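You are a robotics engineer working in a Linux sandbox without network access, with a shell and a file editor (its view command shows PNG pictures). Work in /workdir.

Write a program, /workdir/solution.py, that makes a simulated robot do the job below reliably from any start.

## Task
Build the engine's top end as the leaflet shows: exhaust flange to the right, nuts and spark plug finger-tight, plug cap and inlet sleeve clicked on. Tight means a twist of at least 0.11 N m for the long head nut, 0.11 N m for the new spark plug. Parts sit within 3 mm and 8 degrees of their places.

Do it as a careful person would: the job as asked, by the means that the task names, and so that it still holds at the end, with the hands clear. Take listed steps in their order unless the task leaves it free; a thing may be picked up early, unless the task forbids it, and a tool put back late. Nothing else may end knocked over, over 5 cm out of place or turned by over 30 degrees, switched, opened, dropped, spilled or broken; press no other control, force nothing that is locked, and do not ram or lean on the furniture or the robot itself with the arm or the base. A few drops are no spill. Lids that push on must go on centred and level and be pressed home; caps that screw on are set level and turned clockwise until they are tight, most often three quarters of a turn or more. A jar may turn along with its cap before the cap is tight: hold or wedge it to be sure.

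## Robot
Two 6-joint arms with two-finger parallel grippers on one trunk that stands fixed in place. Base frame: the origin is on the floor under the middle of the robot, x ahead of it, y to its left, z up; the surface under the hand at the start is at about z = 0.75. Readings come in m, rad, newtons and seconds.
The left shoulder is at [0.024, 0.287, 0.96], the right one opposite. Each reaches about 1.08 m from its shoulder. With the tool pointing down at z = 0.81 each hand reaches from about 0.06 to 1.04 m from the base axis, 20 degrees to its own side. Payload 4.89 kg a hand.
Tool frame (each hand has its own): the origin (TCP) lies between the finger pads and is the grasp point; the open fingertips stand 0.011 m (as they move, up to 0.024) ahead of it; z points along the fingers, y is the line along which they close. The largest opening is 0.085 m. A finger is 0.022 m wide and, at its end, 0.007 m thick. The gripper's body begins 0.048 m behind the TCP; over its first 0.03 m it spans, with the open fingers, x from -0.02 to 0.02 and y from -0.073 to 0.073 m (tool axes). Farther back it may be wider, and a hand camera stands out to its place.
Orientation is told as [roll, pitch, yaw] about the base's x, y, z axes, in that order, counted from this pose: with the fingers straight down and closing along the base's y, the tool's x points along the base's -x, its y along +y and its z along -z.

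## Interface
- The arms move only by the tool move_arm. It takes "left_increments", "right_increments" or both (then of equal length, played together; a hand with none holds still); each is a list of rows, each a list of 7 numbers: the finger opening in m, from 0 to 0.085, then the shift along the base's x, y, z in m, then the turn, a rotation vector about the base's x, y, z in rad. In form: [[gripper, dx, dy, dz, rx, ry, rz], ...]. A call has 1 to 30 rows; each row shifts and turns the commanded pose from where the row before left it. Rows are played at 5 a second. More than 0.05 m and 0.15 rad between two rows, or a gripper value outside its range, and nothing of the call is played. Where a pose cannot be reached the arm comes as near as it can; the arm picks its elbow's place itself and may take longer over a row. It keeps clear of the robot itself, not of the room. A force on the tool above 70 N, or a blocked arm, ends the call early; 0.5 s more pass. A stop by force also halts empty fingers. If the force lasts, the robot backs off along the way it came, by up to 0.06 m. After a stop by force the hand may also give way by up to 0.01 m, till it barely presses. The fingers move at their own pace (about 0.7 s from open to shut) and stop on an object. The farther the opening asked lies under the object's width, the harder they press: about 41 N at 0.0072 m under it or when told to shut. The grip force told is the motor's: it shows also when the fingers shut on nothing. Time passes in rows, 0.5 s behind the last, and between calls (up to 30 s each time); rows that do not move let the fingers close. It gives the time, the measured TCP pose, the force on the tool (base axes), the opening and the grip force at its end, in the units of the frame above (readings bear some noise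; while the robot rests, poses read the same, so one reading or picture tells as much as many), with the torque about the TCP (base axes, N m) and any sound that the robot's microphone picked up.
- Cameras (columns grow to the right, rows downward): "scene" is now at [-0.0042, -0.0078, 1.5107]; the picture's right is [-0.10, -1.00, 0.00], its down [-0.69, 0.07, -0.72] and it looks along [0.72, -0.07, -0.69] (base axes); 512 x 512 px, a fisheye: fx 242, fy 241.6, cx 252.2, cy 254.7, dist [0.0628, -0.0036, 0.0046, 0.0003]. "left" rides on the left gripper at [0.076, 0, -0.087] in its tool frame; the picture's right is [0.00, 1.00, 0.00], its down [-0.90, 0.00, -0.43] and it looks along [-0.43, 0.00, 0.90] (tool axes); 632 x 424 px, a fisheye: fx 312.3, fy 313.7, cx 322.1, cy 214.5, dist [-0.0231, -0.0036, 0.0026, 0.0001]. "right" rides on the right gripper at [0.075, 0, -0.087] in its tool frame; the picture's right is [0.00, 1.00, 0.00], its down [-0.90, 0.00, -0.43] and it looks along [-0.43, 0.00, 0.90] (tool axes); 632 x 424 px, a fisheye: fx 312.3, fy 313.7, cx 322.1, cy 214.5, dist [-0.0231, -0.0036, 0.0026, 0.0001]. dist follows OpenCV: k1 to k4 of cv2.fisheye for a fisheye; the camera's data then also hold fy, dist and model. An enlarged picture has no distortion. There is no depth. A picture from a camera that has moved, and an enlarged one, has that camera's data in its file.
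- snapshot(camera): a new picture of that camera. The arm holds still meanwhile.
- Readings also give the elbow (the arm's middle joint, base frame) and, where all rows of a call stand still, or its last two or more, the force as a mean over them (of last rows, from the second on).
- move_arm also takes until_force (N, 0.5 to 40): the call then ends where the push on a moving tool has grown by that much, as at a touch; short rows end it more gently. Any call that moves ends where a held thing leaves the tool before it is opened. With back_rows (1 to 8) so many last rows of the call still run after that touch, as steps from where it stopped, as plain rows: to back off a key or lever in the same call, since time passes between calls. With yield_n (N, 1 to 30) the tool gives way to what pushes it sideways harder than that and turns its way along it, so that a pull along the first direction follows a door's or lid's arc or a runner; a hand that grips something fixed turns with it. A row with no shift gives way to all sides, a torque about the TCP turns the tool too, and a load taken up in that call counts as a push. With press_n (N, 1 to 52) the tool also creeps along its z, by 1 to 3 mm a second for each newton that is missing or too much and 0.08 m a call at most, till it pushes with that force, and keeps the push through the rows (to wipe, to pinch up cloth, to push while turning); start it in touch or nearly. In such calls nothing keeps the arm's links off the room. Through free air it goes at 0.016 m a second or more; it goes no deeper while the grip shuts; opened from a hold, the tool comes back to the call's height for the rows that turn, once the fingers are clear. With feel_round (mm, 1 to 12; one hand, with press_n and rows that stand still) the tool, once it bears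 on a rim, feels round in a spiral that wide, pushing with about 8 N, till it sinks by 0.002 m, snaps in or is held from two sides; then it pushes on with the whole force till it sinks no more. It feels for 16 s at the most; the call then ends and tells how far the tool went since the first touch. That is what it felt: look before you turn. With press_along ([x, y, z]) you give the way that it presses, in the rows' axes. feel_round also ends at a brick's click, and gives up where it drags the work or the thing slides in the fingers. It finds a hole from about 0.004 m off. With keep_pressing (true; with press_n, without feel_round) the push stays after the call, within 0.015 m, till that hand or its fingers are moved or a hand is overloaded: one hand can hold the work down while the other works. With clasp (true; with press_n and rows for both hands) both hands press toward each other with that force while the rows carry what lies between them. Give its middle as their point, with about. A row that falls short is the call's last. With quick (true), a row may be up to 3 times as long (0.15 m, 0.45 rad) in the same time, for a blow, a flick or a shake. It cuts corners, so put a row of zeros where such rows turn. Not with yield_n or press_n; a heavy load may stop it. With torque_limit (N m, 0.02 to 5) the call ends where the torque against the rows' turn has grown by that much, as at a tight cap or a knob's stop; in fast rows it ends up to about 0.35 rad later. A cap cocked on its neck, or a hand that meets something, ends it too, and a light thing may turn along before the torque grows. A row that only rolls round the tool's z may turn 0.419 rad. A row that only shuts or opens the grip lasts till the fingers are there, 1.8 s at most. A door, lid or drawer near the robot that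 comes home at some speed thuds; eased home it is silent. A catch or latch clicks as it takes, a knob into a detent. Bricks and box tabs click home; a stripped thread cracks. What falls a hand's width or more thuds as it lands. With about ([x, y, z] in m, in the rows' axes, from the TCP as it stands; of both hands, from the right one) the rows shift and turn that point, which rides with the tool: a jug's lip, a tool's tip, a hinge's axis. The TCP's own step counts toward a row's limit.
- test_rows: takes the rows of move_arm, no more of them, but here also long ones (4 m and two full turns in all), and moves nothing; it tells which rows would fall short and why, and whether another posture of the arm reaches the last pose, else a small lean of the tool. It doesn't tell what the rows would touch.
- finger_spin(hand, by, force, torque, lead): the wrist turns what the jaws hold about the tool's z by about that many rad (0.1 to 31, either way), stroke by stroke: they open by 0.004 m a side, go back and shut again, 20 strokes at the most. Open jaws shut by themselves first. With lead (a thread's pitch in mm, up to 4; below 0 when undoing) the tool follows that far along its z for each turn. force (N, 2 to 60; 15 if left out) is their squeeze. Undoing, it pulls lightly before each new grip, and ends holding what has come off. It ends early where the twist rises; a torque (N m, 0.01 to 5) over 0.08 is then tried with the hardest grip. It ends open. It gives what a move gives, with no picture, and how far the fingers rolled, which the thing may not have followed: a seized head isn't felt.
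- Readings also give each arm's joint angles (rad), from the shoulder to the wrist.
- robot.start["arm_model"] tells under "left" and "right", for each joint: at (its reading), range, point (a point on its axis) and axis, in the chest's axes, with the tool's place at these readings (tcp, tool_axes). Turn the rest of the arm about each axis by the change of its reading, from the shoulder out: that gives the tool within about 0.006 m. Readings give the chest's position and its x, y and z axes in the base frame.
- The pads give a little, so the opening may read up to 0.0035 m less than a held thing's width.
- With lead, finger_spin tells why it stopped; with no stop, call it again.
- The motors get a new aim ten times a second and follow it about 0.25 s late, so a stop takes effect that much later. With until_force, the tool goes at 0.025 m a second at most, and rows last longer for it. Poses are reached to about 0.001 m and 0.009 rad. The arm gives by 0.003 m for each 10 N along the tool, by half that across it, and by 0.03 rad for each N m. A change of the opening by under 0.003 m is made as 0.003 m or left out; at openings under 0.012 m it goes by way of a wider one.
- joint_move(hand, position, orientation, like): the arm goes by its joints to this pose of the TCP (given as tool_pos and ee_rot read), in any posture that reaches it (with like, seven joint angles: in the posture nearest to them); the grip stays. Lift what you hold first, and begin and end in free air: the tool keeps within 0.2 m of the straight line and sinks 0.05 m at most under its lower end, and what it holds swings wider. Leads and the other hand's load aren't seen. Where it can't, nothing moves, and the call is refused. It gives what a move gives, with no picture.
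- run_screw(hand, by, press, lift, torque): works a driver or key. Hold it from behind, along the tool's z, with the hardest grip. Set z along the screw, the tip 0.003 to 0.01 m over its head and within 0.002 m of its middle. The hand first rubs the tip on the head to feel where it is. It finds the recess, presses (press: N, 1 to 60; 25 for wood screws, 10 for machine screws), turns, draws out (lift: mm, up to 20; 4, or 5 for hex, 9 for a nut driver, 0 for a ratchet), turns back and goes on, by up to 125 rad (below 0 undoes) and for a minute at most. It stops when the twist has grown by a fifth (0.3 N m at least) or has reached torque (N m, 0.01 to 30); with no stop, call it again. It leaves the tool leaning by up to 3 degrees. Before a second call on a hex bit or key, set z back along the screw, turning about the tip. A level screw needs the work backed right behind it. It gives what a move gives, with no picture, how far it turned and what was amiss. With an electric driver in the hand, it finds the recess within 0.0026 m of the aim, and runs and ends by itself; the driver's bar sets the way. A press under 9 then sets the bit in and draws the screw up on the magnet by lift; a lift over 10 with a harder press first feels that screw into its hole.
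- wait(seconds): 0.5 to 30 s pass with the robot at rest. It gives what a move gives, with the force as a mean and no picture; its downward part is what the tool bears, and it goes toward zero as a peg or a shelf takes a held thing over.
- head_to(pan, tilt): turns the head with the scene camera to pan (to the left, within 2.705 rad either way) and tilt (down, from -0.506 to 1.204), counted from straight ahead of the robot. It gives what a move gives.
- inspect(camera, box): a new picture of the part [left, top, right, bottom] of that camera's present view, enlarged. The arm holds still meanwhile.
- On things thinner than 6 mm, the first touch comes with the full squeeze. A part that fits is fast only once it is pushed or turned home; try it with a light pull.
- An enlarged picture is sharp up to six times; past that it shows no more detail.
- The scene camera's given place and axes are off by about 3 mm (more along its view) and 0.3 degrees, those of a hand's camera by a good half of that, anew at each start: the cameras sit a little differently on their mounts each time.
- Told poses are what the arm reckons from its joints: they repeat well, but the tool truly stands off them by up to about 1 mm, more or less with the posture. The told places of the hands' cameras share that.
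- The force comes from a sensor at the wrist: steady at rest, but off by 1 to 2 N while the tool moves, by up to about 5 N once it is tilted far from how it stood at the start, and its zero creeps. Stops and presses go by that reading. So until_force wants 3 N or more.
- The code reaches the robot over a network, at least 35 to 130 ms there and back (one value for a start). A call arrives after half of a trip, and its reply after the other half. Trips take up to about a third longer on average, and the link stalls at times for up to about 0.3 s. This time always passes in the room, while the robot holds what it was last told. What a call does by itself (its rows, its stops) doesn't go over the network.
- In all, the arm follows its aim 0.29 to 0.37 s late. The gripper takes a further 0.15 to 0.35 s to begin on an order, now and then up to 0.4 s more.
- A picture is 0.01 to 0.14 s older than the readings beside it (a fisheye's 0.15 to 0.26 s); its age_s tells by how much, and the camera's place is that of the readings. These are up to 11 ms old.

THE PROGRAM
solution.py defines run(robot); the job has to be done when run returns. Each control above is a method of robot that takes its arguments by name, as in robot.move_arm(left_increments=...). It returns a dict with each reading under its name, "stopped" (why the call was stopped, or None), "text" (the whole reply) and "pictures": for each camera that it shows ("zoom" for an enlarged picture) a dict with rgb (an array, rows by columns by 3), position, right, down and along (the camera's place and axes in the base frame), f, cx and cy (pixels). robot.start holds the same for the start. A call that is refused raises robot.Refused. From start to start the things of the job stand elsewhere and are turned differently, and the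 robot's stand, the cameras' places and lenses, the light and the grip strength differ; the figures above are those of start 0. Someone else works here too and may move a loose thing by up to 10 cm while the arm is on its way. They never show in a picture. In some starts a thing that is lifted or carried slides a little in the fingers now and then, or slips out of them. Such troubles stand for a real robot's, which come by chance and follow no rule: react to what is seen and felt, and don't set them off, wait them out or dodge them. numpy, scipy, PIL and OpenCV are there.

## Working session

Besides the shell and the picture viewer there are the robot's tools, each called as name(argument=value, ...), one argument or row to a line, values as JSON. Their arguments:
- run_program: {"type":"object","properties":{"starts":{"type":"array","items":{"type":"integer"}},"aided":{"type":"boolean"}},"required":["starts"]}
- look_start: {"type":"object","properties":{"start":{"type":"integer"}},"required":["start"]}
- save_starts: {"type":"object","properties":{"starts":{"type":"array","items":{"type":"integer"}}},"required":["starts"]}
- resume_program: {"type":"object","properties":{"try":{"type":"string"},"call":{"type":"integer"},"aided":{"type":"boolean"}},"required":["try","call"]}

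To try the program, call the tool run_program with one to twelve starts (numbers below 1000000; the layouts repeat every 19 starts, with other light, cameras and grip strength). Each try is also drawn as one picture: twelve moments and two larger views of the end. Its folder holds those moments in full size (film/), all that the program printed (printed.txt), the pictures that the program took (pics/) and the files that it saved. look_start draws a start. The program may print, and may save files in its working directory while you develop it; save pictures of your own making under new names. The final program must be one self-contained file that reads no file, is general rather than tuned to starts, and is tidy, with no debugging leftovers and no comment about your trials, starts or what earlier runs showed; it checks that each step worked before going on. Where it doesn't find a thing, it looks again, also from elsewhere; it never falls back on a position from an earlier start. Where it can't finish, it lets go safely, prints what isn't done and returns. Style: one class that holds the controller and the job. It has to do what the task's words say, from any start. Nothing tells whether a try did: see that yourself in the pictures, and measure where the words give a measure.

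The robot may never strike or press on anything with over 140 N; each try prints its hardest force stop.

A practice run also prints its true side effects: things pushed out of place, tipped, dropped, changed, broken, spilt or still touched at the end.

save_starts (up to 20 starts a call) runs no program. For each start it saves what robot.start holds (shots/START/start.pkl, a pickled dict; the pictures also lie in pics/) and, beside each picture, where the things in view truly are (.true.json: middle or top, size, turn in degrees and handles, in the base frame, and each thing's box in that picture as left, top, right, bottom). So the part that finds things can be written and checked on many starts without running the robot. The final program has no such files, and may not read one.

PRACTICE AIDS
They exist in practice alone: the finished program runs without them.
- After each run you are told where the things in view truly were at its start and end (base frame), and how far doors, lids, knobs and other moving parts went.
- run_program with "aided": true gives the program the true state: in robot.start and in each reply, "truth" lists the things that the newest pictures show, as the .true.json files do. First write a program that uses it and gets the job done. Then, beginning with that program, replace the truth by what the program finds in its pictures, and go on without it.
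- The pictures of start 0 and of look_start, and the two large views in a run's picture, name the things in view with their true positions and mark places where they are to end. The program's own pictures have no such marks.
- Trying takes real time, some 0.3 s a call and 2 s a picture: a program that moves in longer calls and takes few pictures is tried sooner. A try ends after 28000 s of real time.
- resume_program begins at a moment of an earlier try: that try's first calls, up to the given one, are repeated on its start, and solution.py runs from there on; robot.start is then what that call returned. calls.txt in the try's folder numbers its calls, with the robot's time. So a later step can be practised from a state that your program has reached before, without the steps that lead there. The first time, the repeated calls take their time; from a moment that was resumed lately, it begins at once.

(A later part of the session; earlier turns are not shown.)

```bash
cd /workdir && cat src/d_control.py src/e1_station.py src/e2_survey.py
```

```text
class TopEndBuilder:
    """Drives the two arms and does the job."""

    def __init__(self, robot):
        self.robot = robot
        self.reading = robot.start
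        self.arms = {hand: self.read_arm(hand) for hand in HANDS}
        self.engine = self.sheet = None
        self.fixtures = []
        self.loose = []
        self.fitted = []
        self.mishaps = []
        self.last_seen = None
        self.delivered = False

    # ------------------------------------------------------------ readings and arm geometry

    def read_arm(self, hand):
        model = self.reading["arm_model"][hand]
        point, across = np.array(model["point"]), np.array(model["axis"][1])
        wrist = point[5] + np.array(model["axis"][5]) * ((point[6] - point[5]) @ model["axis"][5])
        picture = self.reading["pictures"][hand]
        view = make_view(picture)
        return SimpleNamespace(
            base=point[0] + self.reading["chest position"], side=(point[0] - point[5]) @ across,
            upper=np.linalg.norm(np.cross(point[3] - point[0], across)),
            fore=np.linalg.norm(np.cross(point[4] - point[3], across)),
            knuckle=np.linalg.norm(wrist - point[5]), length=np.linalg.norm(wrist - model["tcp"]),
            aim=self.tool(hand), opening=WIDE_OPEN, held=None, engine=None,
            lens=view, mount=inverse(self.tool(hand)) @ view.pose, correction=frame())

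    def tool(self, hand):
        axes = Rotation.from_euler("xyz", self.reading[hand + "_ee_rot"]).as_matrix() @ np.diag([-1.0, 1.0, -1.0])
        return frame(self.reading[hand + "_tool_pos"], axes)

    def gap(self, hand):
        return self.reading[hand + "_finger_gap"]

    def force(self, hand):
        return np.array(self.reading[hand + "_force"])

    def wrist_axes(self, hand, position, along):
        """The wrist's middle, the elbow's axis and the axis about which the tool swings."""
        arm = self.arms[hand]
        wrist = position - arm.length * along
        out = wrist[:2] - arm.base[:2]
        bearing = np.arctan2(out[1], out[0]) + np.arcsin(np.clip(arm.side / np.linalg.norm(out), -1, 1))
        across = heading(bearing + np.pi / 2)
        return wrist, across, unit(np.cross(along, across))

    def roll(self, hand, pose):
        """The turn of the last joint at a tool pose."""
        _, _, hinge = self.wrist_axes(hand, pose[:3, 3], pose[:3, 2])
        return float(np.arctan2(-pose[:3, 1] @ hinge, -pose[:3, 0] @ hinge))

    def rolled(self, hand, position, along, roll):
        """The tool pose with this place, direction and turn of the last joint."""
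        _, _, hinge = self.wrist_axes(hand, position, along)
        x = turn(-along * roll) @ -hinge
        return frame(position, np.column_stack([x, np.cross(along, x), along]))

    def spare_reach(self, hand, pose):
        """How much farther the arm could stretch at a tool pose."""
        arm = self.arms[hand]
        wrist, across, hinge = self.wrist_axes(hand, pose[:3, 3], pose[:3, 2])
        return arm.upper + arm.fore - np.linalg.norm(wrist - arm.knuckle * hinge + arm.side * across - arm.base)

    def pulled_in(self, hand, pose, spare=0.015):
        """The pose, shifted towards the arm's base as far as it takes to reach it."""
        inward = unit((self.arms[hand].base - pose[:3, 3]) * [1, 1, 0])
        for _ in range(60):
            if self.spare_reach(hand, pose) >= spare:
                break
            pose = shifted(pose, 5 * MM * inward)
        return pose

    def arm_balls(self, hand, pose):
        """Wrist and forearm as balls in the base frame; None where the pose is out of reach."""
        arm = self.arms[hand]
        wrist, across, hinge = self.wrist_axes(hand, pose[:3, 3], pose[:3, 2])
        knuckle = wrist - arm.knuckle * hinge
        end = knuckle + arm.side * across
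        span = np.linalg.norm(end - arm.base)
        awkward = pose[2, 2] > -0.25 or abs(pose[:3, 2] @ across) > 0.9 or pose[:3, 2] @ np.cross(across, UP) < -0.62
        if awkward or not 0.2 < span < arm.upper + arm.fore - 0.003 or abs(self.roll(hand, pose)) > ROLL_LIMIT:
            return None
        reach = (end - arm.base) / span
        foot = (span ** 2 + arm.upper ** 2 - arm.fore ** 2) / (2 * span)
        elbow = arm.base + foot * reach + np.sqrt(arm.upper ** 2 - foot ** 2) * np.cross(reach, across)
        return np.array([[*wrist, 0.058], [*knuckle, 0.07], [*(knuckle + end) / 2, 0.06],
                         *[[*(end + share * (elbow - end)), 0.075] for share in (0, 0.15, 0.3, 0.5, 0.75, 1)]])

    def room(self, hand, pose, boxes, opening=None, load=None):
        """How far arm, hand and load (balls in the tool frame) keep from the boxes; -1 if out of reach."""
        limbs = self.arm_balls(hand, pose)
        if limbs is None:
            return -1.0
        balls = hand_balls(self.arms[hand].opening if opening is None else opening)
        if load is not None:
            balls = np.vstack([balls, load])
        return clearance(np.vstack([limbs, np.column_stack([carry(pose, balls[:, :3]), balls[:, 3]])]), boxes)

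    # ------------------------------------------------------------ moving

    def play(self, hand, poses, **options):
        """Play tool poses as rows. Gives the reason if the arm was stopped early."""
        arm = self.arms[hand]
        for first in range(0, len(poses), 30):
            chain = [arm.aim, *poses[first:first + 30]]
            rows = [[arm.opening, *(b[:3, 3] - a[:3, 3]).tolist(), *turn_between(a[:3, :3], b[:3, :3]).tolist()]
                    for a, b in zip(chain, chain[1:])]
            self.reading = self.robot.move_arm(**{hand + "_increments": rows}, **options)
            arm.aim = chain[-1]
            if self.reading["stopped"] or "press_n" in options:
                arm.aim = self.tool(hand)
            if self.reading["stopped"]:
                return self.reading["stopped"]
        return None

    def path(self, hand, start, goal, pace=0.04):
        """Poses along a straight line, eased at both ends, with the last joint inside its range."""
        tip = swing(start[:3, 2], goal[:3, 2])
        first, last = self.roll(hand, start), self.roll(hand, goal)
        shift = goal[:3, 3] - start[:3, 3]
        count = int(max(1, 1.5 * np.linalg.norm(shift) / pace, 1.5 * (np.linalg.norm(tip) + abs(last - first)) / 0.14))
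        while True:
            shares = np.linspace(0, 1, count + 2)[1:]
            poses = [self.rolled(hand, start[:3, 3] + s * shift, turn(s * tip) @ start[:3, 2], first + s * (last - first))
                     for s in shares ** 2 * (3 - 2 * shares)]
            if all(np.linalg.norm(turn_between(a[:3, :3], b[:3, :3])) < 0.148 for a, b in zip([start, *poses], poses)):
                return poses
            count += 1 + count // 8

    def glide(self, hand, *goals, pace=0.04):
        """Go through the goals in straight lines and come to rest."""
        poses = [self.arms[hand].aim]
        for goal in goals:
            poses += self.path(hand, poses[-1], goal, pace)
        stopped = self.play(hand, poses[1:] + [poses[-1]])
        if stopped:
            raise Setback(f"the {hand} arm {stopped}")

    def route(self, hand, goal):
        """Stops on the lowest way to a goal that keeps clear of everything, or None."""
        arm = self.arms[hand]
        start, boxes = arm.aim, self.obstacles()
        load = None if arm.held is None else load_balls(arm.held)
        ends = [(pose[:3, 3], self.room(hand, pose, boxes, load=load)) for pose in (start, goal)]

        def surplus(pose):
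            if np.allclose(pose, start, atol=0.008):
                return 0.0
            wanted = min(0.02, *[max(room, -0.01) + 0.3 * np.linalg.norm(pose[:3, 3] - at) for at, room in ends])
            room = self.room(hand, pose, boxes, load=load)
            return room - wanted if room > min(2 * MM, *[room for _, room in ends]) - 2 * MM else -1.0

        best, lowest = (-0.03, None), min(start[2, 3], goal[2, 3])
        for height, spare, late in itertools.product(lowest + np.arange(0, 0.33, 0.025), (0.015, 0.09), (False, True)):
            raised = [self.pulled_in(hand, shifted(pose, (height - pose[2, 3]) * UP), spare) if height > pose[2, 3] + 0.003 else pose
                      for pose in (start, goal)]
            if late:
                raised.insert(1, self.pulled_in(hand, frame((raised[0] + raised[1])[:3, 3] / 2 - [0.08, 0, 0], start[:3, :3]), spare))
            stops = [pose for pose, before in zip([*raised, goal], [start, *raised]) if pose is not before]
            worst = np.inf
            for pose in (pose for a, b in zip([start, *stops], stops) for pose in self.path(hand, a, b, 0.02)):
                worst = min(worst, surplus(pose))
                if worst < best[0]:
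                    break
            if worst > -0.002:
                return stops
            if worst > best[0]:
                best = worst, stops
        return best[1]

    def travel(self, hand, goal):
        stops = self.route(hand, goal)
        if stops is None:
            raise Setback(f"no clear way for the {hand} hand")
        self.glide(hand, *stops, pace=0.045 if self.arms[hand].held is None else 0.03)

    def settle(self, hand, goal):
        """Reach a pose closely. The arm ignores very small steps, so each correction comes from above."""
        arm = self.arms[hand]
        self.glide(hand, goal, pace=0.015)
        for _ in range(3):
            miss = goal[:3, 3] - self.tool(hand)[:3, 3]
            twist = turn_between(self.tool(hand)[:3, :3], goal[:3, :3])
            if np.linalg.norm(miss[:2]) < 0.3 * MM and abs(miss[2]) < 0.6 * MM and np.linalg.norm(twist) < 0.005:
                return
            arm.aim = frame(goal[:3, 3] - 0.8 * miss, turn(-0.8 * twist) @ goal[:3, :3])
            self.play(hand, [shifted(goal, 3 * MM * UP), goal, goal])

    def feel(self, hand, by, force, step=2 * MM):
        """Shift the tool until the push on it grows by force. Tells whether it was stopped."""
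        start, count = self.arms[hand].aim, int(np.ceil(np.linalg.norm(by) / step))
        return self.play(hand, [shifted(start, np.asarray(by) * k / count) for k in range(1, count + 1)], until_force=force) is not None

    def set_jaws(self, hand, opening):
        arm = self.arms[hand]
        arm.opening = float(np.clip(opening, 0, WIDE_OPEN))
        self.play(hand, [arm.aim] * 3)

    def parking(self, hand):
        return downward([0.42, 0.8 * self.arms[hand].base[1], BENCH_HEIGHT + 0.33], np.pi)

    def is_parked(self, hand):
        return np.allclose(self.arms[hand].aim, self.parking(hand), atol=0.01)

    def park(self, hand):
        if not self.is_parked(hand):
            self.travel(hand, self.parking(hand))

    def take_over(self, hand):
        """Clear the bench for one hand by parking the other."""
        self.park(HANDS[1 - HANDS.index(hand)])

    # ------------------------------------------------------------ taking pictures

    def camera(self, hand, pose):
        """The hand's camera as it would be at a tool pose."""
        arm = self.arms[hand]
        return SimpleNamespace(**{**vars(arm.lens), "pose": pose @ arm.mount @ arm.correction})

    def look(self, hand, point, radius):
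        """An enlarged picture of the surroundings of a point, from where the hand stands."""
        arm, tool = self.arms[hand], self.tool(hand)
        lens = self.camera(hand, tool)
        middle = project(lens, point)
        half = max(lens.focal[0] * np.arctan(radius / np.linalg.norm(point - lens.pose[:3, 3])), 45)
        size = np.array(lens.image.shape[1::-1])
        low = np.clip(middle - half, 0, size - 60)
        high = np.clip(middle + half, low + 60, size)
        view = make_view(self.robot.inspect(camera=hand, box=[int(v) for v in (*low, *high)])["pictures"]["zoom"])
        told = frame(view.pose[:3, 3], (tool @ arm.mount)[:3, :3])
        view.lens, view.tool = told @ arm.correction, told @ inverse(arm.mount)
        view.pose = view.lens @ inverse(told) @ view.pose
        view.fingers = finger_boxes(view.tool, self.gap(hand))
        return view

    def viewpoint(self, hand, point, distance, slant=0.15, side=None):
        """A tool pose from which the camera sees a point freely, about slant off the vertical.

        side is the wished heading from the point to the camera.
        """
        arm, boxes = self.arms[hand], self.obstacles()
        tall = [b for b in boxes if box_distances(point[None], [b])[0, 0] > 0.02]
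        wish = yaw_of(arm.aim) if side is None else side
        options = itertools.product(wish + np.radians([0, 30, -30, 60, -60, 90, -90, 135, -135, 180]),
                                    slant + np.array([0, 0.2, 0.4]), (0, -0.25, 0.25, 0.5), (1, 1.3))
        costs = lambda o: abs(o[0] - wish) * (0.15 if side is None else 0.6) + 2 * (o[1] - slant) + abs(o[2]) + o[3]
        for yaw, off, lean, farther in sorted(options, key=costs):
            if not -0.02 < off - lean < 0.56:
                continue
            eye = point + distance * farther * (np.cos(off) * UP + np.sin(off) * heading(yaw))
            pose = downward((0, 0, 0), yaw, lean)
            pose = shifted(pose, eye - (pose @ arm.mount)[:3, 3])
            sight = point + np.outer(np.linspace(0.05, 1, 20), eye - point)
            if self.room(hand, pose, boxes) > 0.015 and box_distances(sight, tall).min() > 0.008:
                return pose
        return None

    def look_from_above(self, hand, point, radius, distance, slant=0.15, side=None):
        pose = self.viewpoint(hand, point, distance, slant, side)
        if pose is None:
            return None
        self.take_over(hand)
        self.travel(hand, pose)
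        return self.look(hand, point, radius)

    # ------------------------------------------------------------ the bench and the engine

    def obstacles(self, but=None):
        """Everything that a hand has to keep clear of, as boxes; the first is the bench."""
        parts = [part for part in self.loose + self.fitted if part is not getattr(but, "was", but)]
        return [*self.fixtures, *solids(ENGINE, self.engine), *[b for part in parts for b in solids(part.kind, part.pose)]]

    def find_station(self):
        """Find the engine and the leaflet with the head's camera, and map the workplace round them."""
        for pan, tilt in [(None, None), (0, 0.75), (0.3, 0.75), (-0.3, 0.75), (0, 0.55)]:
            if pan is not None:
                for hand in HANDS:
                    self.glide(hand, self.parking(hand))
                self.robot.head_to(pan=pan, tilt=tilt)
            view = make_view(self.robot.snapshot(camera="scene")["pictures"]["scene"])
            engines = matches(plan_of(view, np.array([0.8, 0, BENCH_HEIGHT]), 0.6, 4 * MM), ENGINE_LOOK, 0.4, 4)
            if not engines or engines[0][0] < 0.27:
                continue
            engine = engines[0][1]
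            sheets = matches(plan_of(view, carry(engine, [0.22, 0, 0]), 0.6, 4 * MM), SHEET_LOOK, 0.22, 4)
            if sheets and sheets[0][0] > 0.18:
                self.sheet = shifted(sheets[0][1], -engine[:3, 3])
                return self.move_map(engine)
        raise Unfinished("the engine and its leaflet are not in sight")

    def move_map(self, engine):
        self.engine = engine
        self.fixtures = [box(engine, *corners) for corners in [BENCH, *HOLDERS, *WALLS]] + solids(SHEET, shifted(self.sheet, engine[:3, 3]))

    def vantage(self, hand, roll):
        """A tool pose over the engine with this turn of the wrist, drawn back until it is clear."""
        for back in np.arange(0, 0.1, 0.01):
            pose = self.pulled_in(hand, self.rolled(hand, carry(self.engine, [-back, 0, 0.225]), -UP, roll))
            if self.room(hand, pose, self.obstacles()) > 0.025:
                break
        return pose

    def calibrate(self, hand):
        """Measure the engine and the mount of the hand's camera together.

        Views of the engine at several turns of the wrist give the camera's tilt, and a view of
        the fingers gives its place.
        """
        arm = self.arms[hand]
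        self.take_over(hand)
        arm.opening = 0.055
        views = []
        for roll in (-2.1, 0, 2.1):
            self.travel(hand, self.vantage(hand, roll))
            views.append(self.look(hand, carry(self.engine, [-0.01, 0, 0.09]), 0.125))
        fingers = self.look(hand, self.tool(hand)[:3, 3], 0.048)
        strips = placed(fingers.tool, finger_edges(self.gap(hand)))
        found = matches(plan_of(views[1], self.engine[:3, 3], 0.2, 1.5 * MM), ENGINE_LOOK, 0.03, 1)
        engine, correction = found[0][1] if found else self.engine, frame()
        for reaches in ((8, 5, 3, 2), (3, 3, 2, 1.5, 1, 0.7, 0.5, 0.5)):
            rough = reaches[0] > 3
            seen = [seen_edges(ENGINE, engine, view) for view in views]
            seen = [edges[edges[:, 2] < 5 * MM] if rough else edges for edges in seen]

            def changed(values):
                return correction @ frame(values[:3], turn(values[3:6])), nudged(engine, values[6:12], np.eye(3), engine[:3, 3])

            def scene(values):
                mount, pose = changed(values)
                pairs = [(view, placed(shifted(pose, offset), edges))
                         for view, edges, offset in zip(views, seen, values[12:].reshape(-1, 3))]
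                return [(remounted(view, mount), edges) for view, edges in pairs + [(fingers, strips)] * (not rough)]

            spread = [0.002] * 3 + [0.005] * 3 + [0.005] * 3 + [0.001, 0.001, 0.01] + [1e-6 if rough else 0.001] * 3 * len(views)
            values, quality = fit_edges(scene, spread, reaches, sweep=False)
            correction, engine = changed(values)
        arm.correction = arm.correction @ correction
        arm.engine = upright(carry(engine, [0, 0, 0.12]) - 0.12 * UP, yaw_of(engine))
        return quality

    # ------------------------------------------------------------ keeping track of the loose parts

    def parts_of(self, sort):
        return [part for part in self.loose if part.kind is sort]

    def still_loose(self, sort):
        return sort.count - sum(part.kind is sort for part in self.fitted)

    def rested(self, pattern, pose, eye):
        """A sighted pose, raised along the line of sight onto what lies under it; None if it cannot be there."""
        middle = middle_of(pattern.kind, pose)
        under = (middle * [1, 1, 0] + (self.engine[2, 3] + MM) * UP)[None]
        if pattern.holder:
            return pose if box_distances(under, [box(self.engine, *pattern.holder)])[0, 0] < 2 * MM else None
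        bases = self.fixtures + solids(ENGINE, self.engine)
        if box_distances(under - 2 * MM * UP, bases[:1])[0, 0] > 0:
            return None
        level = max([b[0][2] + b[2][2] - self.engine[2, 3] for b, gap in zip(bases, box_distances(under, bases)[0]) if gap < 0], default=0)
        return shifted(pose, (eye - middle) * level / (eye - middle)[2]) if level < 5 * MM else None

    def screens(self, view, large):
        """The boxes that may hide a large or a small part in a picture."""
        parts = self.fitted + [part for part in self.loose if is_large(part.kind) and not large]
        return (self.fixtures[1 + len(HOLDERS):] + solids(ENGINE, self.engine)[1:] + view.fingers
                + [b for part in parts for b in solids(part.kind, part.pose)])

    def take_stock(self, view, centre, reach, sought=(), lenience=1.0):
        """Bring the list of loose parts up to date with a picture. The kinds sought may lie any way."""
        eye, centre = view.pose[:3, 3], np.array([*centre[:2], self.engine[2, 3]])
        for large in (True, False):
            screens, seen = self.screens(view, large), []
            plan = plan_of(view, centre, reach + (0.08 if large else 0.04), (2 if large else 0.8) * MM)
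            blank_out(plan, screens)

            def in_plain_sight(part, margin):
                middle = middle_of(part.kind, part.pose)
                rim = middle + ring(margin * part.kind.radius, count=8)[:, :3]
                return (is_large(part.kind) == large and abs(middle - centre)[:2].max() < reach + 0.01 * (1 - margin)
                        and in_picture(view, rim).all() and not hidden(rim, eye, screens).any())

            for pattern in PART_LOOKS:
                sort = pattern.kind
                wanted = pattern.usual or sort in sought or any(part.pattern is pattern for part in self.loose)
                if not wanted or not self.still_loose(sort) or is_large(sort) != large:
                    continue
                for score, pose in matches(plan, pattern, reach, self.still_loose(sort) + 1):
                    part = sighting(sort, self.rested(pattern, pose, eye), eye, pattern, score / pattern.fair)
                    if part.score > (lenience if sort in sought else 1) and part.pose is not None and in_plain_sight(part, 0.5):
                        seen.append(part)
            self.loose = distinct(seen + [part for part in self.loose if not in_plain_sight(part, 1.3)])

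    def survey(self, sought, near, effort):
        """Look over the bench, beginning near a point, until all parts of the kinds sought are known.

        With more effort the views come from other sides and fainter matches count.
        """
        aims = carry(self.engine, [(x - 0.02 * effort, y + 0.05 * (effort % 2), 0) for x in (-0.08, 0.1 + 0.04 * effort)
                                   for y in (0.33, 0.17, -0.06, -0.26, -0.46)]).tolist()
        while aims and any(sum(part.score > 1 for part in self.parts_of(sort)) < self.still_loose(sort) for sort in sought):
            aims.sort(key=lambda aim: np.linalg.norm(np.subtract(aim, near)) + 0.2 * ((aim[1] > 0.04) != (near[1] > 0.04)))
            near = np.array(aims.pop(0))
            for hand in HANDS if near[1] > 0.04 else HANDS[::-1]:
                self.arms[hand].opening = WIDE_OPEN
                view = self.look_from_above(hand, near, 0.17, 0.35, 0.22, np.pi + [0, 0, 1.3, -1.3][effort % 4])
                if view is not None:
                    self.take_stock(view, near, 0.14, sought if effort else (), 0.75 if effort > 1 else 1)
                    break
```

```bash
cd /workdir && cat src/f_plan.py; cat dev/xbase.py dev/short.py dev/full.py dev/res.py dev/ed.py dev/harness.py; ls runs | tail -8; ls dev
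```

```text
    # ------------------------------------------------------------ choosing hand and grip

    def station_cost(self, hand, tool, opening, rise, boxes):
        """How awkward it is to work at a tool pose and come to it from rise above; inf if it cannot be done."""
        raised = shifted(tool, rise * UP)
        if self.room(hand, tool, boxes[:1], opening) < -MM or self.room(hand, raised, boxes, opening) < 2 * MM:
            return np.inf
        room = self.room(hand, tool, boxes[1:], opening)
        if room < -0.5 * MM:
            return np.inf
        spare = min(self.spare_reach(hand, tool), self.spare_reach(hand, raised))
        return (0.5 * np.exp(-room / (6 * MM)) + 0.6 * np.exp(-spare / 0.015)
                + 0.03 * abs(self.roll(hand, tool)) + 0.5 * max(abs(self.roll(hand, tool)) - 2.5, 0))

    def picks(self, part):
        """The ways to take hold of a part."""
        sort, boxes, found = part.kind, self.obstacles(but=part), []
        for hand, grip in itertools.product(HANDS, sort.side_grips if is_lying(part.pose) else sort.grips):
            for play in (PICK_PLAY, PICK_PLAY / 2):
                costs = [(self.station_cost(hand, self.above_bench(pose @ grip.tool), grip.width + play, 0.03, boxes), pose)
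                         for pose in likenesses(sort, part.pose)]
                cost, start = min(costs, key=lambda pick: pick[0])
                if cost < np.inf and self.room(hand, self.above_bench(start @ grip.tool), boxes[1:], grip.width) > -0.5 * MM:
                    cost += grip.cost + 0.3 * (play < PICK_PLAY) + 0.3 * (self.arms[hand].base[1] * (start - self.engine)[1, 3] < 0)
                    cost += sum(0.3 * (move.grip is grip and move.hand == hand) + 0.3 * np.allclose(move.part.pose, part.pose, atol=0.05)
                                for move in self.mishaps)
                    found.append(SimpleNamespace(cost=cost, part=part, hand=hand, grip=grip, start=start, opening=grip.width + play))
                    break
        return found

    def moves(self, picks, goals, rise):
        """The ways to bring a part, taken in one of these ways, to one of the goal poses; the easiest first."""
        boxes, found = self.obstacles(but=picks[0].part) if picks else [], []
        for pick, goal in itertools.product(picks, goals):
            cost = self.station_cost(pick.hand, goal @ pick.grip.tool, pick.grip.width + RELEASE_PLAY, rise, boxes)
            if cost < np.inf:
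                found.append(SimpleNamespace(**{**vars(pick), "cost": pick.cost + cost}, goal=goal, fits=False))
        return sorted(found, key=lambda move: move.cost)

    def above_bench(self, tool):
        """A grasp pose, raised if need be so that the fingertips stay off the bench."""
        lowest = carry(tool, [[x, 0, tip_reach(0.02)] for x in (-0.011, 0.011)])[:, 2].min()
        return shifted(tool, max(self.engine[2, 3] + 0.3 * MM - lowest, 0) * UP)

    def fitting_move(self, part, seat):
        """The easiest way to take a part straight to its seat, or None. At full stretch a nut may lean a little."""
        picks = [] if is_lying(part.pose) else self.picks(part)
        for lean in (0, 0.02, 0.04)[:1 + 2 * (seat.finish == "screw")]:
            place = shifted(self.engine @ seat.pose, seat.let_go * UP)
            goals = [frame(place[:3, 3], turn([0, -lean, 0]) @ pose[:3, :3]) for pose in likenesses(part.kind, place)]
            for move in self.moves(picks, goals, seat.entry - seat.let_go + 6 * MM):
                move.fits = True
                return move
        return None

    def free_spots(self, part):
        """Places on the bench with room round them and well inside its edge, the handiest first."""
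        spots = carry(self.engine, [(x, y, 0) for x in np.arange(-0.15, 0.13, 0.02) for y in np.arange(-0.46, 0.26, 0.02)])
        inside = (spots - self.engine[:3, 3])[:, 0] - BENCH[0][0] * MM - part.kind.high[0]
        room = box_distances(spots + 2 * MM * UP, self.obstacles(but=part)[1:]).min(1) - part.kind.high[0] * 1.3
        way = sum(np.linalg.norm(spots - pose[:3, 3], axis=1) for pose in (part.pose, self.engine))
        order = np.argsort(0.5 * way + 0.3 * inside - 5 * np.minimum(room, 0.045) - 4 * np.minimum(inside, 0.07))
        chosen = []
        for spot in spots[order][(room[order] > 0.012) & (inside[order] > 0.01)]:
            if all(np.linalg.norm(spot - other) > 0.05 for other in chosen):
                chosen.append(spot)
        return chosen[:14]

    def staging_move(self, part, seat, lay=True):
        """A way to set a part down so that it can be taken to its seat from there, or None."""
        sort, picks, yaws = part.kind, self.picks(part), degrees(0, 360, 15)
        spots = self.free_spots(part) if picks else []
        for spot in spots:
            for move in self.moves(picks, [upright(spot, yaw) for yaw in yaws], 0.03)[:1 + 20 * (sort.period > 2)]:
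                if self.fitting_move(SimpleNamespace(kind=sort, pose=move.goal, was=getattr(part, "was", part)), seat):
                    return move
        for spot in spots[:5] if lay and is_lying(part.pose) else []:
            goals = [lying(spot + sort.lies_at * UP - heading(yaw) * sort.height / 2, yaw) for yaw in yaws[::2]]
            for move in self.moves(picks, goals, 0.03)[:3]:
                if self.staging_move(SimpleNamespace(kind=sort, pose=move.goal, was=part), seat, False):
                    return move
        return None

    def next_move(self, parts, seat):
        """The best next move with one of these parts on the way to a seat, or None."""
        direct = [move for move in (self.fitting_move(part, seat) for part in parts) if move]
        if direct:
            return min(direct, key=lambda move: move.cost)
        parts = sorted(parts, key=lambda part: min([pick.cost for pick in self.picks(part)], default=np.inf))
        for lay, part in itertools.product((False, True), parts):
            move = self.staging_move(part, seat, lay)
            if move:
                return move
        return None
sys.path.insert(0,'/workdir')
import traceback
_fit_part=fit_part
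LOG=SimpleNamespace(n=0,tag='')
def fit_part(sort,pose,views,spread,axes=np.eye(3),screens=()):
    p,q=_fit_part(sort,pose,views,spread,axes,screens); v=views[-1]; LOG.n+=1
    name=f"{LOG.n:03d}_{sort.name.split()[-1]}_{sys._getframe(1).f_code.co_name}"
    if sys._getframe(1).f_code.co_name!='fit_in_seat' or q>.25: print(f"    fit {name} q {q:.2f} d {np.round(axes.T@(middle_of(sort,p)-middle_of(sort,pose))*1000,1)} t {np.round(np.degrees(axes.T@turn_between(pose[:3,:3],p[:3,:3])),1)}")
    if sys._getframe(1).f_code.co_name=='fit_in_seat' and q<.25: return p,q
    if not hasattr(v,'name'): v.name=name; dumpview(v,name)
    pickle.dump(dict(view=v.name,views=[getattr(w,'name',None) for w in views],kind=sort.name,start=pose,end=p,spread=spread,axes=axes,screens=list(screens),q=q),open(name+'.fit','wb'))
    return p,q
class Spy:
    def __init__(s,robot): s._r=robot; s.start=robot.start; s.Refused=robot.Refused; s.n=0
    def __getattr__(s,name):
        f=getattr(s._r,name)
        def g(**k):
            s.n+=1; r=f(**k)
            if name=='finger_spin': s.owner.reading=r; s.owner.say(k['hand'],'spin')
            return r
        return g
BY={k.name:k for k in KINDS}
class X(TopEndBuilder):
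    def __init__(s,robot,state=None):
        robot=Spy(robot); robot.owner=s
        if not state: return super().__init__(robot)
        st=pickle.load(open(state,'rb')); robot.n=st.pop('calls'); s.__dict__.update(st); s.robot=robot; s.reading=robot.start; s.mishaps=[]
        for p in s.loose+s.fitted+[a.held for a in s.arms.values() if a.held]: p.kind=BY[p.kind]
        for p in s.loose: p.pattern=None if p.pattern is None else PART_LOOKS[p.pattern]
    def save(s,name):
        st={k:v for k,v in s.__dict__.items() if k not in('robot','reading','mishaps')}; st['calls']=s.robot.n
        cp=lambda p:SimpleNamespace(**{**vars(p),'kind':p.kind.name})
        st['loose']=[cp(p) for p in s.loose]; st['fitted']=[cp(p) for p in s.fitted]
        for p in st['loose']: p.views=[]; p.pattern=None if p.pattern is None else [q is p.pattern for q in PART_LOOKS].index(True)
        st['arms']={h:SimpleNamespace(**{**vars(a),'held':a.held and cp(a.held)}) for h,a in s.arms.items()}
        pickle.dump(st,open(name+'.state','wb')); print('STATE',name,'call',s.robot.n,'clock',s.reading['clock'])
    def mm(s,p): return np.round((np.asarray(p)-s.engine[:3,3])*1000,1)
    def say(s,hand,what):
        r=s.reading; t=s.tool(hand); a=s.arms[hand]
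        txt=' | '.join(l.split(';')[0] for l in r.get('text','').split('\n') if not l.startswith(('left','right','clock','chest','head'))).replace('the force on the tool changed by as much as was asked','FORCE')
        part=f" part {s.mm((t@a.held.grip)[:3,3])}" if a.held else ''
        print(f"{r['clock']:6.1f} #{s.robot.n} {hand[0]} {what}: tcp {s.mm(t[:3,3])}{part} F {np.round(s.force(hand),1)} gap {s.gap(hand)*1000:.1f}/{r[hand+'_finger_force']} {txt}")
    def play(s,hand,poses,**o):
        r=super().play(hand,poses,**o)
        if o or r or 'sound' in s.reading['text']: s.say(hand,' '.join(f'{k}={v}' for k,v in o.items() if k!='press_along'))
        return r
    def set_jaws(s,hand,o): super().set_jaws(hand,o); s.say(hand,f'jaws {o*1000:.1f}')
    def settle(s,hand,g): super().settle(hand,g); s.say(hand,f'settled {np.round((s.tool(hand)-g)[:3,3]*1000,1)}')
    def shot(s,hand,point,radius,name):
        v=s.look(hand,np.array(point),radius); LOG.n+=1; dumpview(v,f'{LOG.n:03d}_{name}'); return v
    def travel(s,hand,goal):
        try: super().travel(hand,goal)
        except Setback as e:
            if 'no clear' in str(e): print('TRAVEL FAIL',why(s,hand,s.arms[hand].aim),'->',why(s,hand,goal))
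            raise
    def take_stock(s,view,centre,reach,sought=(),lenience=1.0):
        old=list(s.loose); super().take_stock(view,centre,reach,sought,lenience); LOG.n+=1
        dumpview(view,f'{LOG.n:03d}_stock',aim=centre,engine=s.engine,sheet=s.sheet)
        mid=lambda p:middle_of(p.kind,p.pose)
        d=lambda p:f"{p.kind.name.split()[-1]}{'L'*is_lying(p.pose)}{s.mm(mid(p))[:2].round().astype(int).tolist()}{p.score:.1f}"
        new=lambda A,B:[d(p) for p in A if not any(q.kind is p.kind and np.linalg.norm(mid(p)-mid(q))<.006 for q in B)]
        print(f"    stock {LOG.n:03d} at {s.mm(centre)[:2].round()} +",*new(s.loose,old),'-',*new(old,s.loose))
    def pick(s,m):
        print(f"  pick {m.part.kind.name} {m.hand} at {s.mm(middle_of(m.part.kind,m.start))} lean {np.degrees(angle_between((m.start@m.grip.tool)[:3,2],-UP)):.0f} w {m.grip.width*1000:.0f}/{m.opening*1000:.0f} cost {m.cost:.1f} ->",'seat' if m.fits else (s.mm(m.goal[:3,3]),'L'*is_lying(m.goal)))
        super().pick(m)
    def find_in_seat(s,hand,seat):
        f=super().find_in_seat(hand,seat)
        print('  SEAT',seat.kind.name,None if f is None else (np.round((f-seat.pose)[:3,3]*1000,1),round(np.degrees(angle_between(f[:3,2],UP)),1))); return f
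    def install(s,seat):
        s.save(f'n{len(s.fitted)}'); print('=====',len(s.fitted),seat.kind.name); super().install(seat)
    def calibrate(s,hand):
        q=super().calibrate(hand); print('cal',hand,round(q,2),s.arms[hand].engine[:3,3]); return q
LEAFLET[:]=[LEAFLET[i] for i in (2,3,4,5,14,15,16)]
class Y(X):
    def finish(s,hand,seat,pose,grip):
        r=super().finish(hand,seat,pose,grip); print('  FAST',r); return r
def run(robot):
    Y(robot).build()
def run(robot):
    X(robot).build()
def run(robot):
    state=open('/workdir/dev/state.txt').read().strip()
    b=X(robot,'/workdir/runs/'+state+'.state')
    b.reading=b.robot.wait(seconds=0.5)
    try:
        for seat in LEAFLET[len(b.fitted):]: b.install(seat)
    except (Setback,Unfinished) as e: print('STOPPED',e)
    for h in HANDS: b.park(h)
def sub(p,a,b,n=1):
    p='/workdir/'+p; s=open(p).read()
    assert s.count(a)>=1,(p,a)
    assert n==0 or s.count(a)==n,(p,a,s.count(a))
    open(p,'w').write(s.replace(a,b))


# ======================================================================= DEV
import pickle, time, sys, os
np.set_printoptions(precision=4,suppress=True,linewidth=170)
exec(open('/workdir/dev/show.py').read())
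def why(b,hand,pose,opening=None,boxes=None):
    a=b.arms[hand]; B=boxes or b.obstacles(); L=b.arm_balls(hand,pose)
    if L is None: return f'unreachable spare {b.spare_reach(hand,pose):.3f} roll {b.roll(hand,pose):.2f}'
    hb=hand_balls(a.opening if opening is None else opening); n=len(hb)
    if a.held: hb=np.vstack([hb,load_balls(a.held)])
    balls=np.vstack([L,np.column_stack([carry(pose,hb[:,:3]),hb[:,3]])]); D=box_distances(balls[:,:3],B)-balls[:,3:]; i,j=np.unravel_index(D.argmin(),D.shape)
    return f'room {D.min()*1000:.1f} ball {"arm%d"%i if i<len(L) else ("hand" if i-len(L)<n else "load",np.round(hb[i-len(L)]*1000))} box {j} at {np.round((B[j][0]-b.engine[:3,3])*1000)} half {np.round(B[j][2]*1000)}'
018_start0
019_start0
020_start0
021_start0
022_start0
023_start1
023_start2
024_start2
__pycache__
c1.py
c2.py
c3.py
c4.py
d1.py
d2.py
d3.py
d4.py
d5.py
ed.py
full.py
harness.py
m2.py
m3.py
m4.py
m5.py
m_engine.py
m_parts.py
meas.py
mock.py
mont.py
ov.py
p1.py
res.py
runmock.py
short.py
show.py
state.txt
t.py
x1.py
x2.py
x3.py
x4.py
x5.py
x6.py
x7.py
xbase.py
xlib.py
```

```bash
cd /workdir && cat dev/x7.py; tail -60 runs/024_start2/printed.txt | cut -c1-260; ls runs/024_start2 | head -80
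```

```text
LEAFLET[:]=[LEAFLET[i] for i in (2,3,4,5,14,15,16)]
class Y(X):
    def finish(s,hand,seat,pose,grip):
        r=super().finish(hand,seat,pose,grip); print('  FAST',r); return r
def run(robot):
    b=Y(robot,'/workdir/runs/023_start2/n0.state'); b.reading=b.robot.wait(seconds=.5)
    for h in HANDS: b.arms[h].aim=b.tool(h); b.arms[h].opening=b.gap(h)
    b.loose=[p for p in b.loose if p.kind is not FOOT_GASKET]
    seat=LEAFLET[0]
    print(b.find_in_seat('left',seat))
    b.press_down(seat,shifted(b.engine,[0,.04,0]))
    print(b.find_in_seat('left',seat))
    b.fitted.append(SimpleNamespace(kind=seat.kind,pose=b.engine@seat.pose))
    try:
        for seat in LEAFLET[1:]: b.install(seat)
    except (Setback,Unfinished) as e: print('STOPPED',e)
    for h in HANDS: b.park(h)
 723.8 #222 r until_force=40: tcp [  2.1  -0.4 204.3] part [  1.8  -0.6 165.4] F [-3.3 -2.1 27.3] gap 19.6/39.4 heard: snap
 725.1 #223 r press_n=50: tcp [  3.3   0.2 190.2] part [  3.1  -0.  151.3] F [-0.1 -0.6 27.6] gap 19.6/38.9 
 726.5 #224 r press_n=1: tcp [  3.2   0.2 190.3] part [  2.9   0.  151.4] F [2.9 0.2 2. ] gap 19.6/38.9 
 728.2 #225 r until_force=4: tcp [  2.9   0.2 190.3] part [  2.6   0.1 151.4] F [ 0.4  0.  -0.2] gap 19.6/39.1 stopped in row 5 (right hand): FORCE
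 730.4 #226 r until_force=8: tcp [  3.    0.2 190.3] part [  2.6   0.1 151.4] F [0.4 0.  0.4] gap 19.6/39.1 stopped in row 8 (right hand): FORCE
 732.1 #227 r jaws 24.6: tcp [  2.1   0.2 190.3] F [ 0.7  0.4 -0.1] gap 24.5/0.0 
  FAST True
    fit 103_plug_engine_in q 0.52 d [ 0.7 -0.9  0. ] t [-0.  0.  0.]
    fit 104_cap_fit_in_seat q 0.82 d [ 1.2 -0.   1. ] t [-0.   0.1 -0. ]
  SEAT red plug cap (array([ 1.1, -0. ,  1. ]), np.float64(0.2))
STATE n6 call 230 clock 736.2
===== 6 inlet sleeve
    stock 105 at [   3. -256.] + washer[15, -148]1.8 - plug[-65, -255]0.8
    fit 106_sleeve_measure q 0.62 d [-0.3  0.  -0.1] t [ 0. -0.  0.]
  pick inlet sleeve right at [   1.5 -256.    15.9] lean 7 w 36/45 cost 0.3 -> seat
    fit 107_sleeve_measure q 0.53 d [-0.5 -0.3 -0.1] t [ 0.  0. -0.]
 747.9 #237 r until_force=6: tcp [  -2.4 -256.1   36.1] F [-0.1  0.8  0. ] gap 45.2/0.0 
 751.8 #239 r jaws 28.0: tcp [  -2.6 -256.    35.9] F [ 0.3  0.7 -0.1] gap 28.8/7.8 
Trying again: the fingers did not close on the inlet sleeve.
 755.4 #241 r jaws 33.4: tcp [  -2.6 -256.    36.3] F [ 0.3  0.9 -0.6] gap 33.7/1.7 
    stock 108 at [   2. -256.] + sleeve[-40, -289]2.1 - sleeve[2, -256]2.1
Trying again: the inlet sleeve is no longer where it was.
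 764.0 #246 r jaws 90.1: tcp [  33.7 -256.4  210.9] F [ 0.5  1.1 -0.6] gap 85.1/0.0 
    stock 109 at [ -40. -289.] + -
    fit 110_sleeve_measure q 0.53 d [0.1 0.6 0. ] t [-0.  0.  0.]
  pick inlet sleeve right at [ -41.7 -289.8   16. ] lean 0 w 36/45 cost 1.1 -> seat
    fit 111_sleeve_measure q 0.42 d [ 0.5 -1.1 -0. ] t [-0. -0. -0.]
 777.3 #254 r until_force=6: tcp [ -41.8 -290.7   35.6] F [0.3 1.1 0.3] gap 45.2/0.0 
 781.2 #256 r jaws 28.0: tcp [ -41.8 -291.1   35.4] F [ 0.3  0.9 -0.4] gap 29.2/8.2 
Trying again: the fingers did not close on the inlet sleeve.
 782.3 #257 r : tcp [ -41.7 -291.    35.4] F [-0.2  0.9 -0.5] gap 37.6/0.0 stopped in row 2 (right hand): the held thing left the tool
 784.0 #258 r jaws 42.6: tcp [ -41.7 -291.    35.5] F [ 0.2  0.9 -0.5] gap 42.8/0.0 
    stock 112 at [ -42. -290.] + -
    fit 113_sleeve_measure q 0.56 d [-0.2  1.   0. ] t [ 0. -0.  0.]
  pick inlet sleeve right at [ -43.4 -290.5   16. ] lean 14 w 36/45 cost 1.5 -> seat
    fit 114_sleeve_measure q 0.42 d [-0.1  0.4 -0. ] t [ 0. -0. -0.]
 796.4 #266 r until_force=6: tcp [ -40.1 -294.6   37.6] F [ 0.7  1.6 -0.5] gap 44.8/0.0 
 800.1 #268 r jaws 28.0: tcp [ -40.  -293.7   38.5] F [-0.2  1.5  2.5] gap 29.5/8.0 
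Trying again: the fingers did not close on the inlet sleeve.
 803.0 #270 r jaws 34.5: tcp [ -39.9 -293.7   37.2] F [ 0.4  1.9 -0.5] gap 35.3/0.5 
    stock 115 at [ -43. -290.] + -
    fit 116_sleeve_measure q 0.53 d [0.9 0.3 0. ] t [-0. -0.  0.]
  pick inlet sleeve right at [ -44.2 -294.2   16. ] lean 7 w 36/45 cost 1.8 -> seat
    fit 117_sleeve_measure q 0.42 d [ 1.2 -1.1  0.1] t [-0. -0. -0.]
 815.4 #278 r until_force=6: tcp [ -44.9 -293.9   37. ] F [0.1 0.6 0.7] gap 44.8/0.0 
 818.5 #280 r jaws 28.0: tcp [ -45.1 -293.7   37.5] F [0.1 0.8 2.1] gap 30.1/6.4 
Trying again: the fingers did not close on the inlet sleeve.
 821.1 #282 r jaws 35.1: tcp [ -45.1 -293.7   37.4] F [0.1 0.6 0.1] gap 36.0/0.9 
    stock 118 at [ -44. -294.] + sleeveL[-71, -289]1.8 - sleeve[-44, -294]2.1
Trying again: the inlet sleeve is no longer where it was.
 829.5 #287 r jaws 90.1: tcp [ -21.7 -317.9  211.2] F [ 0.   0.8 -0.3] gap 85.1/0.3 
    stock 119 at [ -71. -289.] + nut[-119, -210]1.8 -
    fit 120_sleeve_measure q 0.24 d [0.  0.5 1. ] t [1.5 0.  0. ]
Trying again: the inlet sleeve is not as it was seen.
 841.4 #293 r jaws 90.1: tcp [ -60.8 -257.8  214.2] F [0.4 0.6 0. ] gap 85.1/0.0 
    stock 121 at [ -71. -289.] + nut[-23, -201]1.1 -
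    fit 122_sleeve_measure q 0.27 d [-0.   0.6 -0.4] t [ 1.3 -0.   0. ]
Trying again: the inlet sleeve is not as it was seen.
 849.0 #299 r jaws 90.1: tcp [ -58.1 -258.   214.2] F [ 0.3  0.8 -0.4] gap 85.1/0.0 
STOPPED the inlet sleeve could not be fitted
001_engine_engine_in.fit
001_engine_engine_in.png
001_engine_engine_in.vw
002_gasket_fit_in_seat.fit
003_gasket_fit_in_seat.fit
004_gasket_fit_in_seat.fit
021_engine_engine_in.fit
021_engine_engine_in.png
021_engine_engine_in.vw
022_gasket_fit_in_seat.fit
023_gasket_fit_in_seat.fit
024_gasket_fit_in_seat.fit
025_gasket_fit_in_seat.fit
026_gasket_fit_in_seat.fit
028_gasket_fit_in_seat.fit
030_gasket_fit_in_seat.fit
041_engine_engine_in.fit
041_engine_engine_in.png
041_engine_engine_in.vw
042_gasket_fit_in_seat.fit
043_stock.png
043_stock.vw
044_barrel_measure.fit
044_barrel_measure.png
044_barrel_measure.vw
045_barrel_measure.fit
045_barrel_measure.png
045_barrel_measure.vw
046_barrel_check_grip.fit
046_barrel_check_grip.png
046_barrel_check_grip.vw
047_engine_engine_in.fit
047_engine_engine_in.png
047_engine_engine_in.vw
048_barrel_check_grip.fit
048_barrel_check_grip.png
048_barrel_check_grip.vw
049_barrel_check_grip.fit
049_barrel_check_grip.png
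049_barrel_check_grip.vw
050_engine_engine_in.fit
050_engine_engine_in.png
050_engine_engine_in.vw
051_barrel_fit_in_seat.fit
052_stock.png
052_stock.vw
053_gasket_measure.fit
053_gasket_measure.png
053_gasket_measure.vw
054_gasket_measure.fit
054_gasket_measure.png
054_gasket_measure.vw
055_gasket_check_grip.fit
055_gasket_check_grip.png
055_gasket_check_grip.vw
056_engine_engine_in.fit
056_engine_engine_in.png
056_engine_engine_in.vw
057_gasket_check_grip.fit
057_gasket_check_grip.png
057_gasket_check_grip.vw
058_gasket_check_grip.fit
058_gasket_check_grip.png
058_gasket_check_grip.vw
059_engine_engine_in.fit
059_engine_engine_in.png
059_engine_engine_in.vw
060_gasket_fit_in_seat.fit
061_stock.png
061_stock.vw
062_head_measure.fit
062_head_measure.png
062_head_measure.vw
063_head_measure.fit
063_head_measure.png
063_head_measure.vw
064_head_check_grip.fit
064_head_check_grip.png
064_head_check_grip.vw
065_engine_engine_in.fit
```

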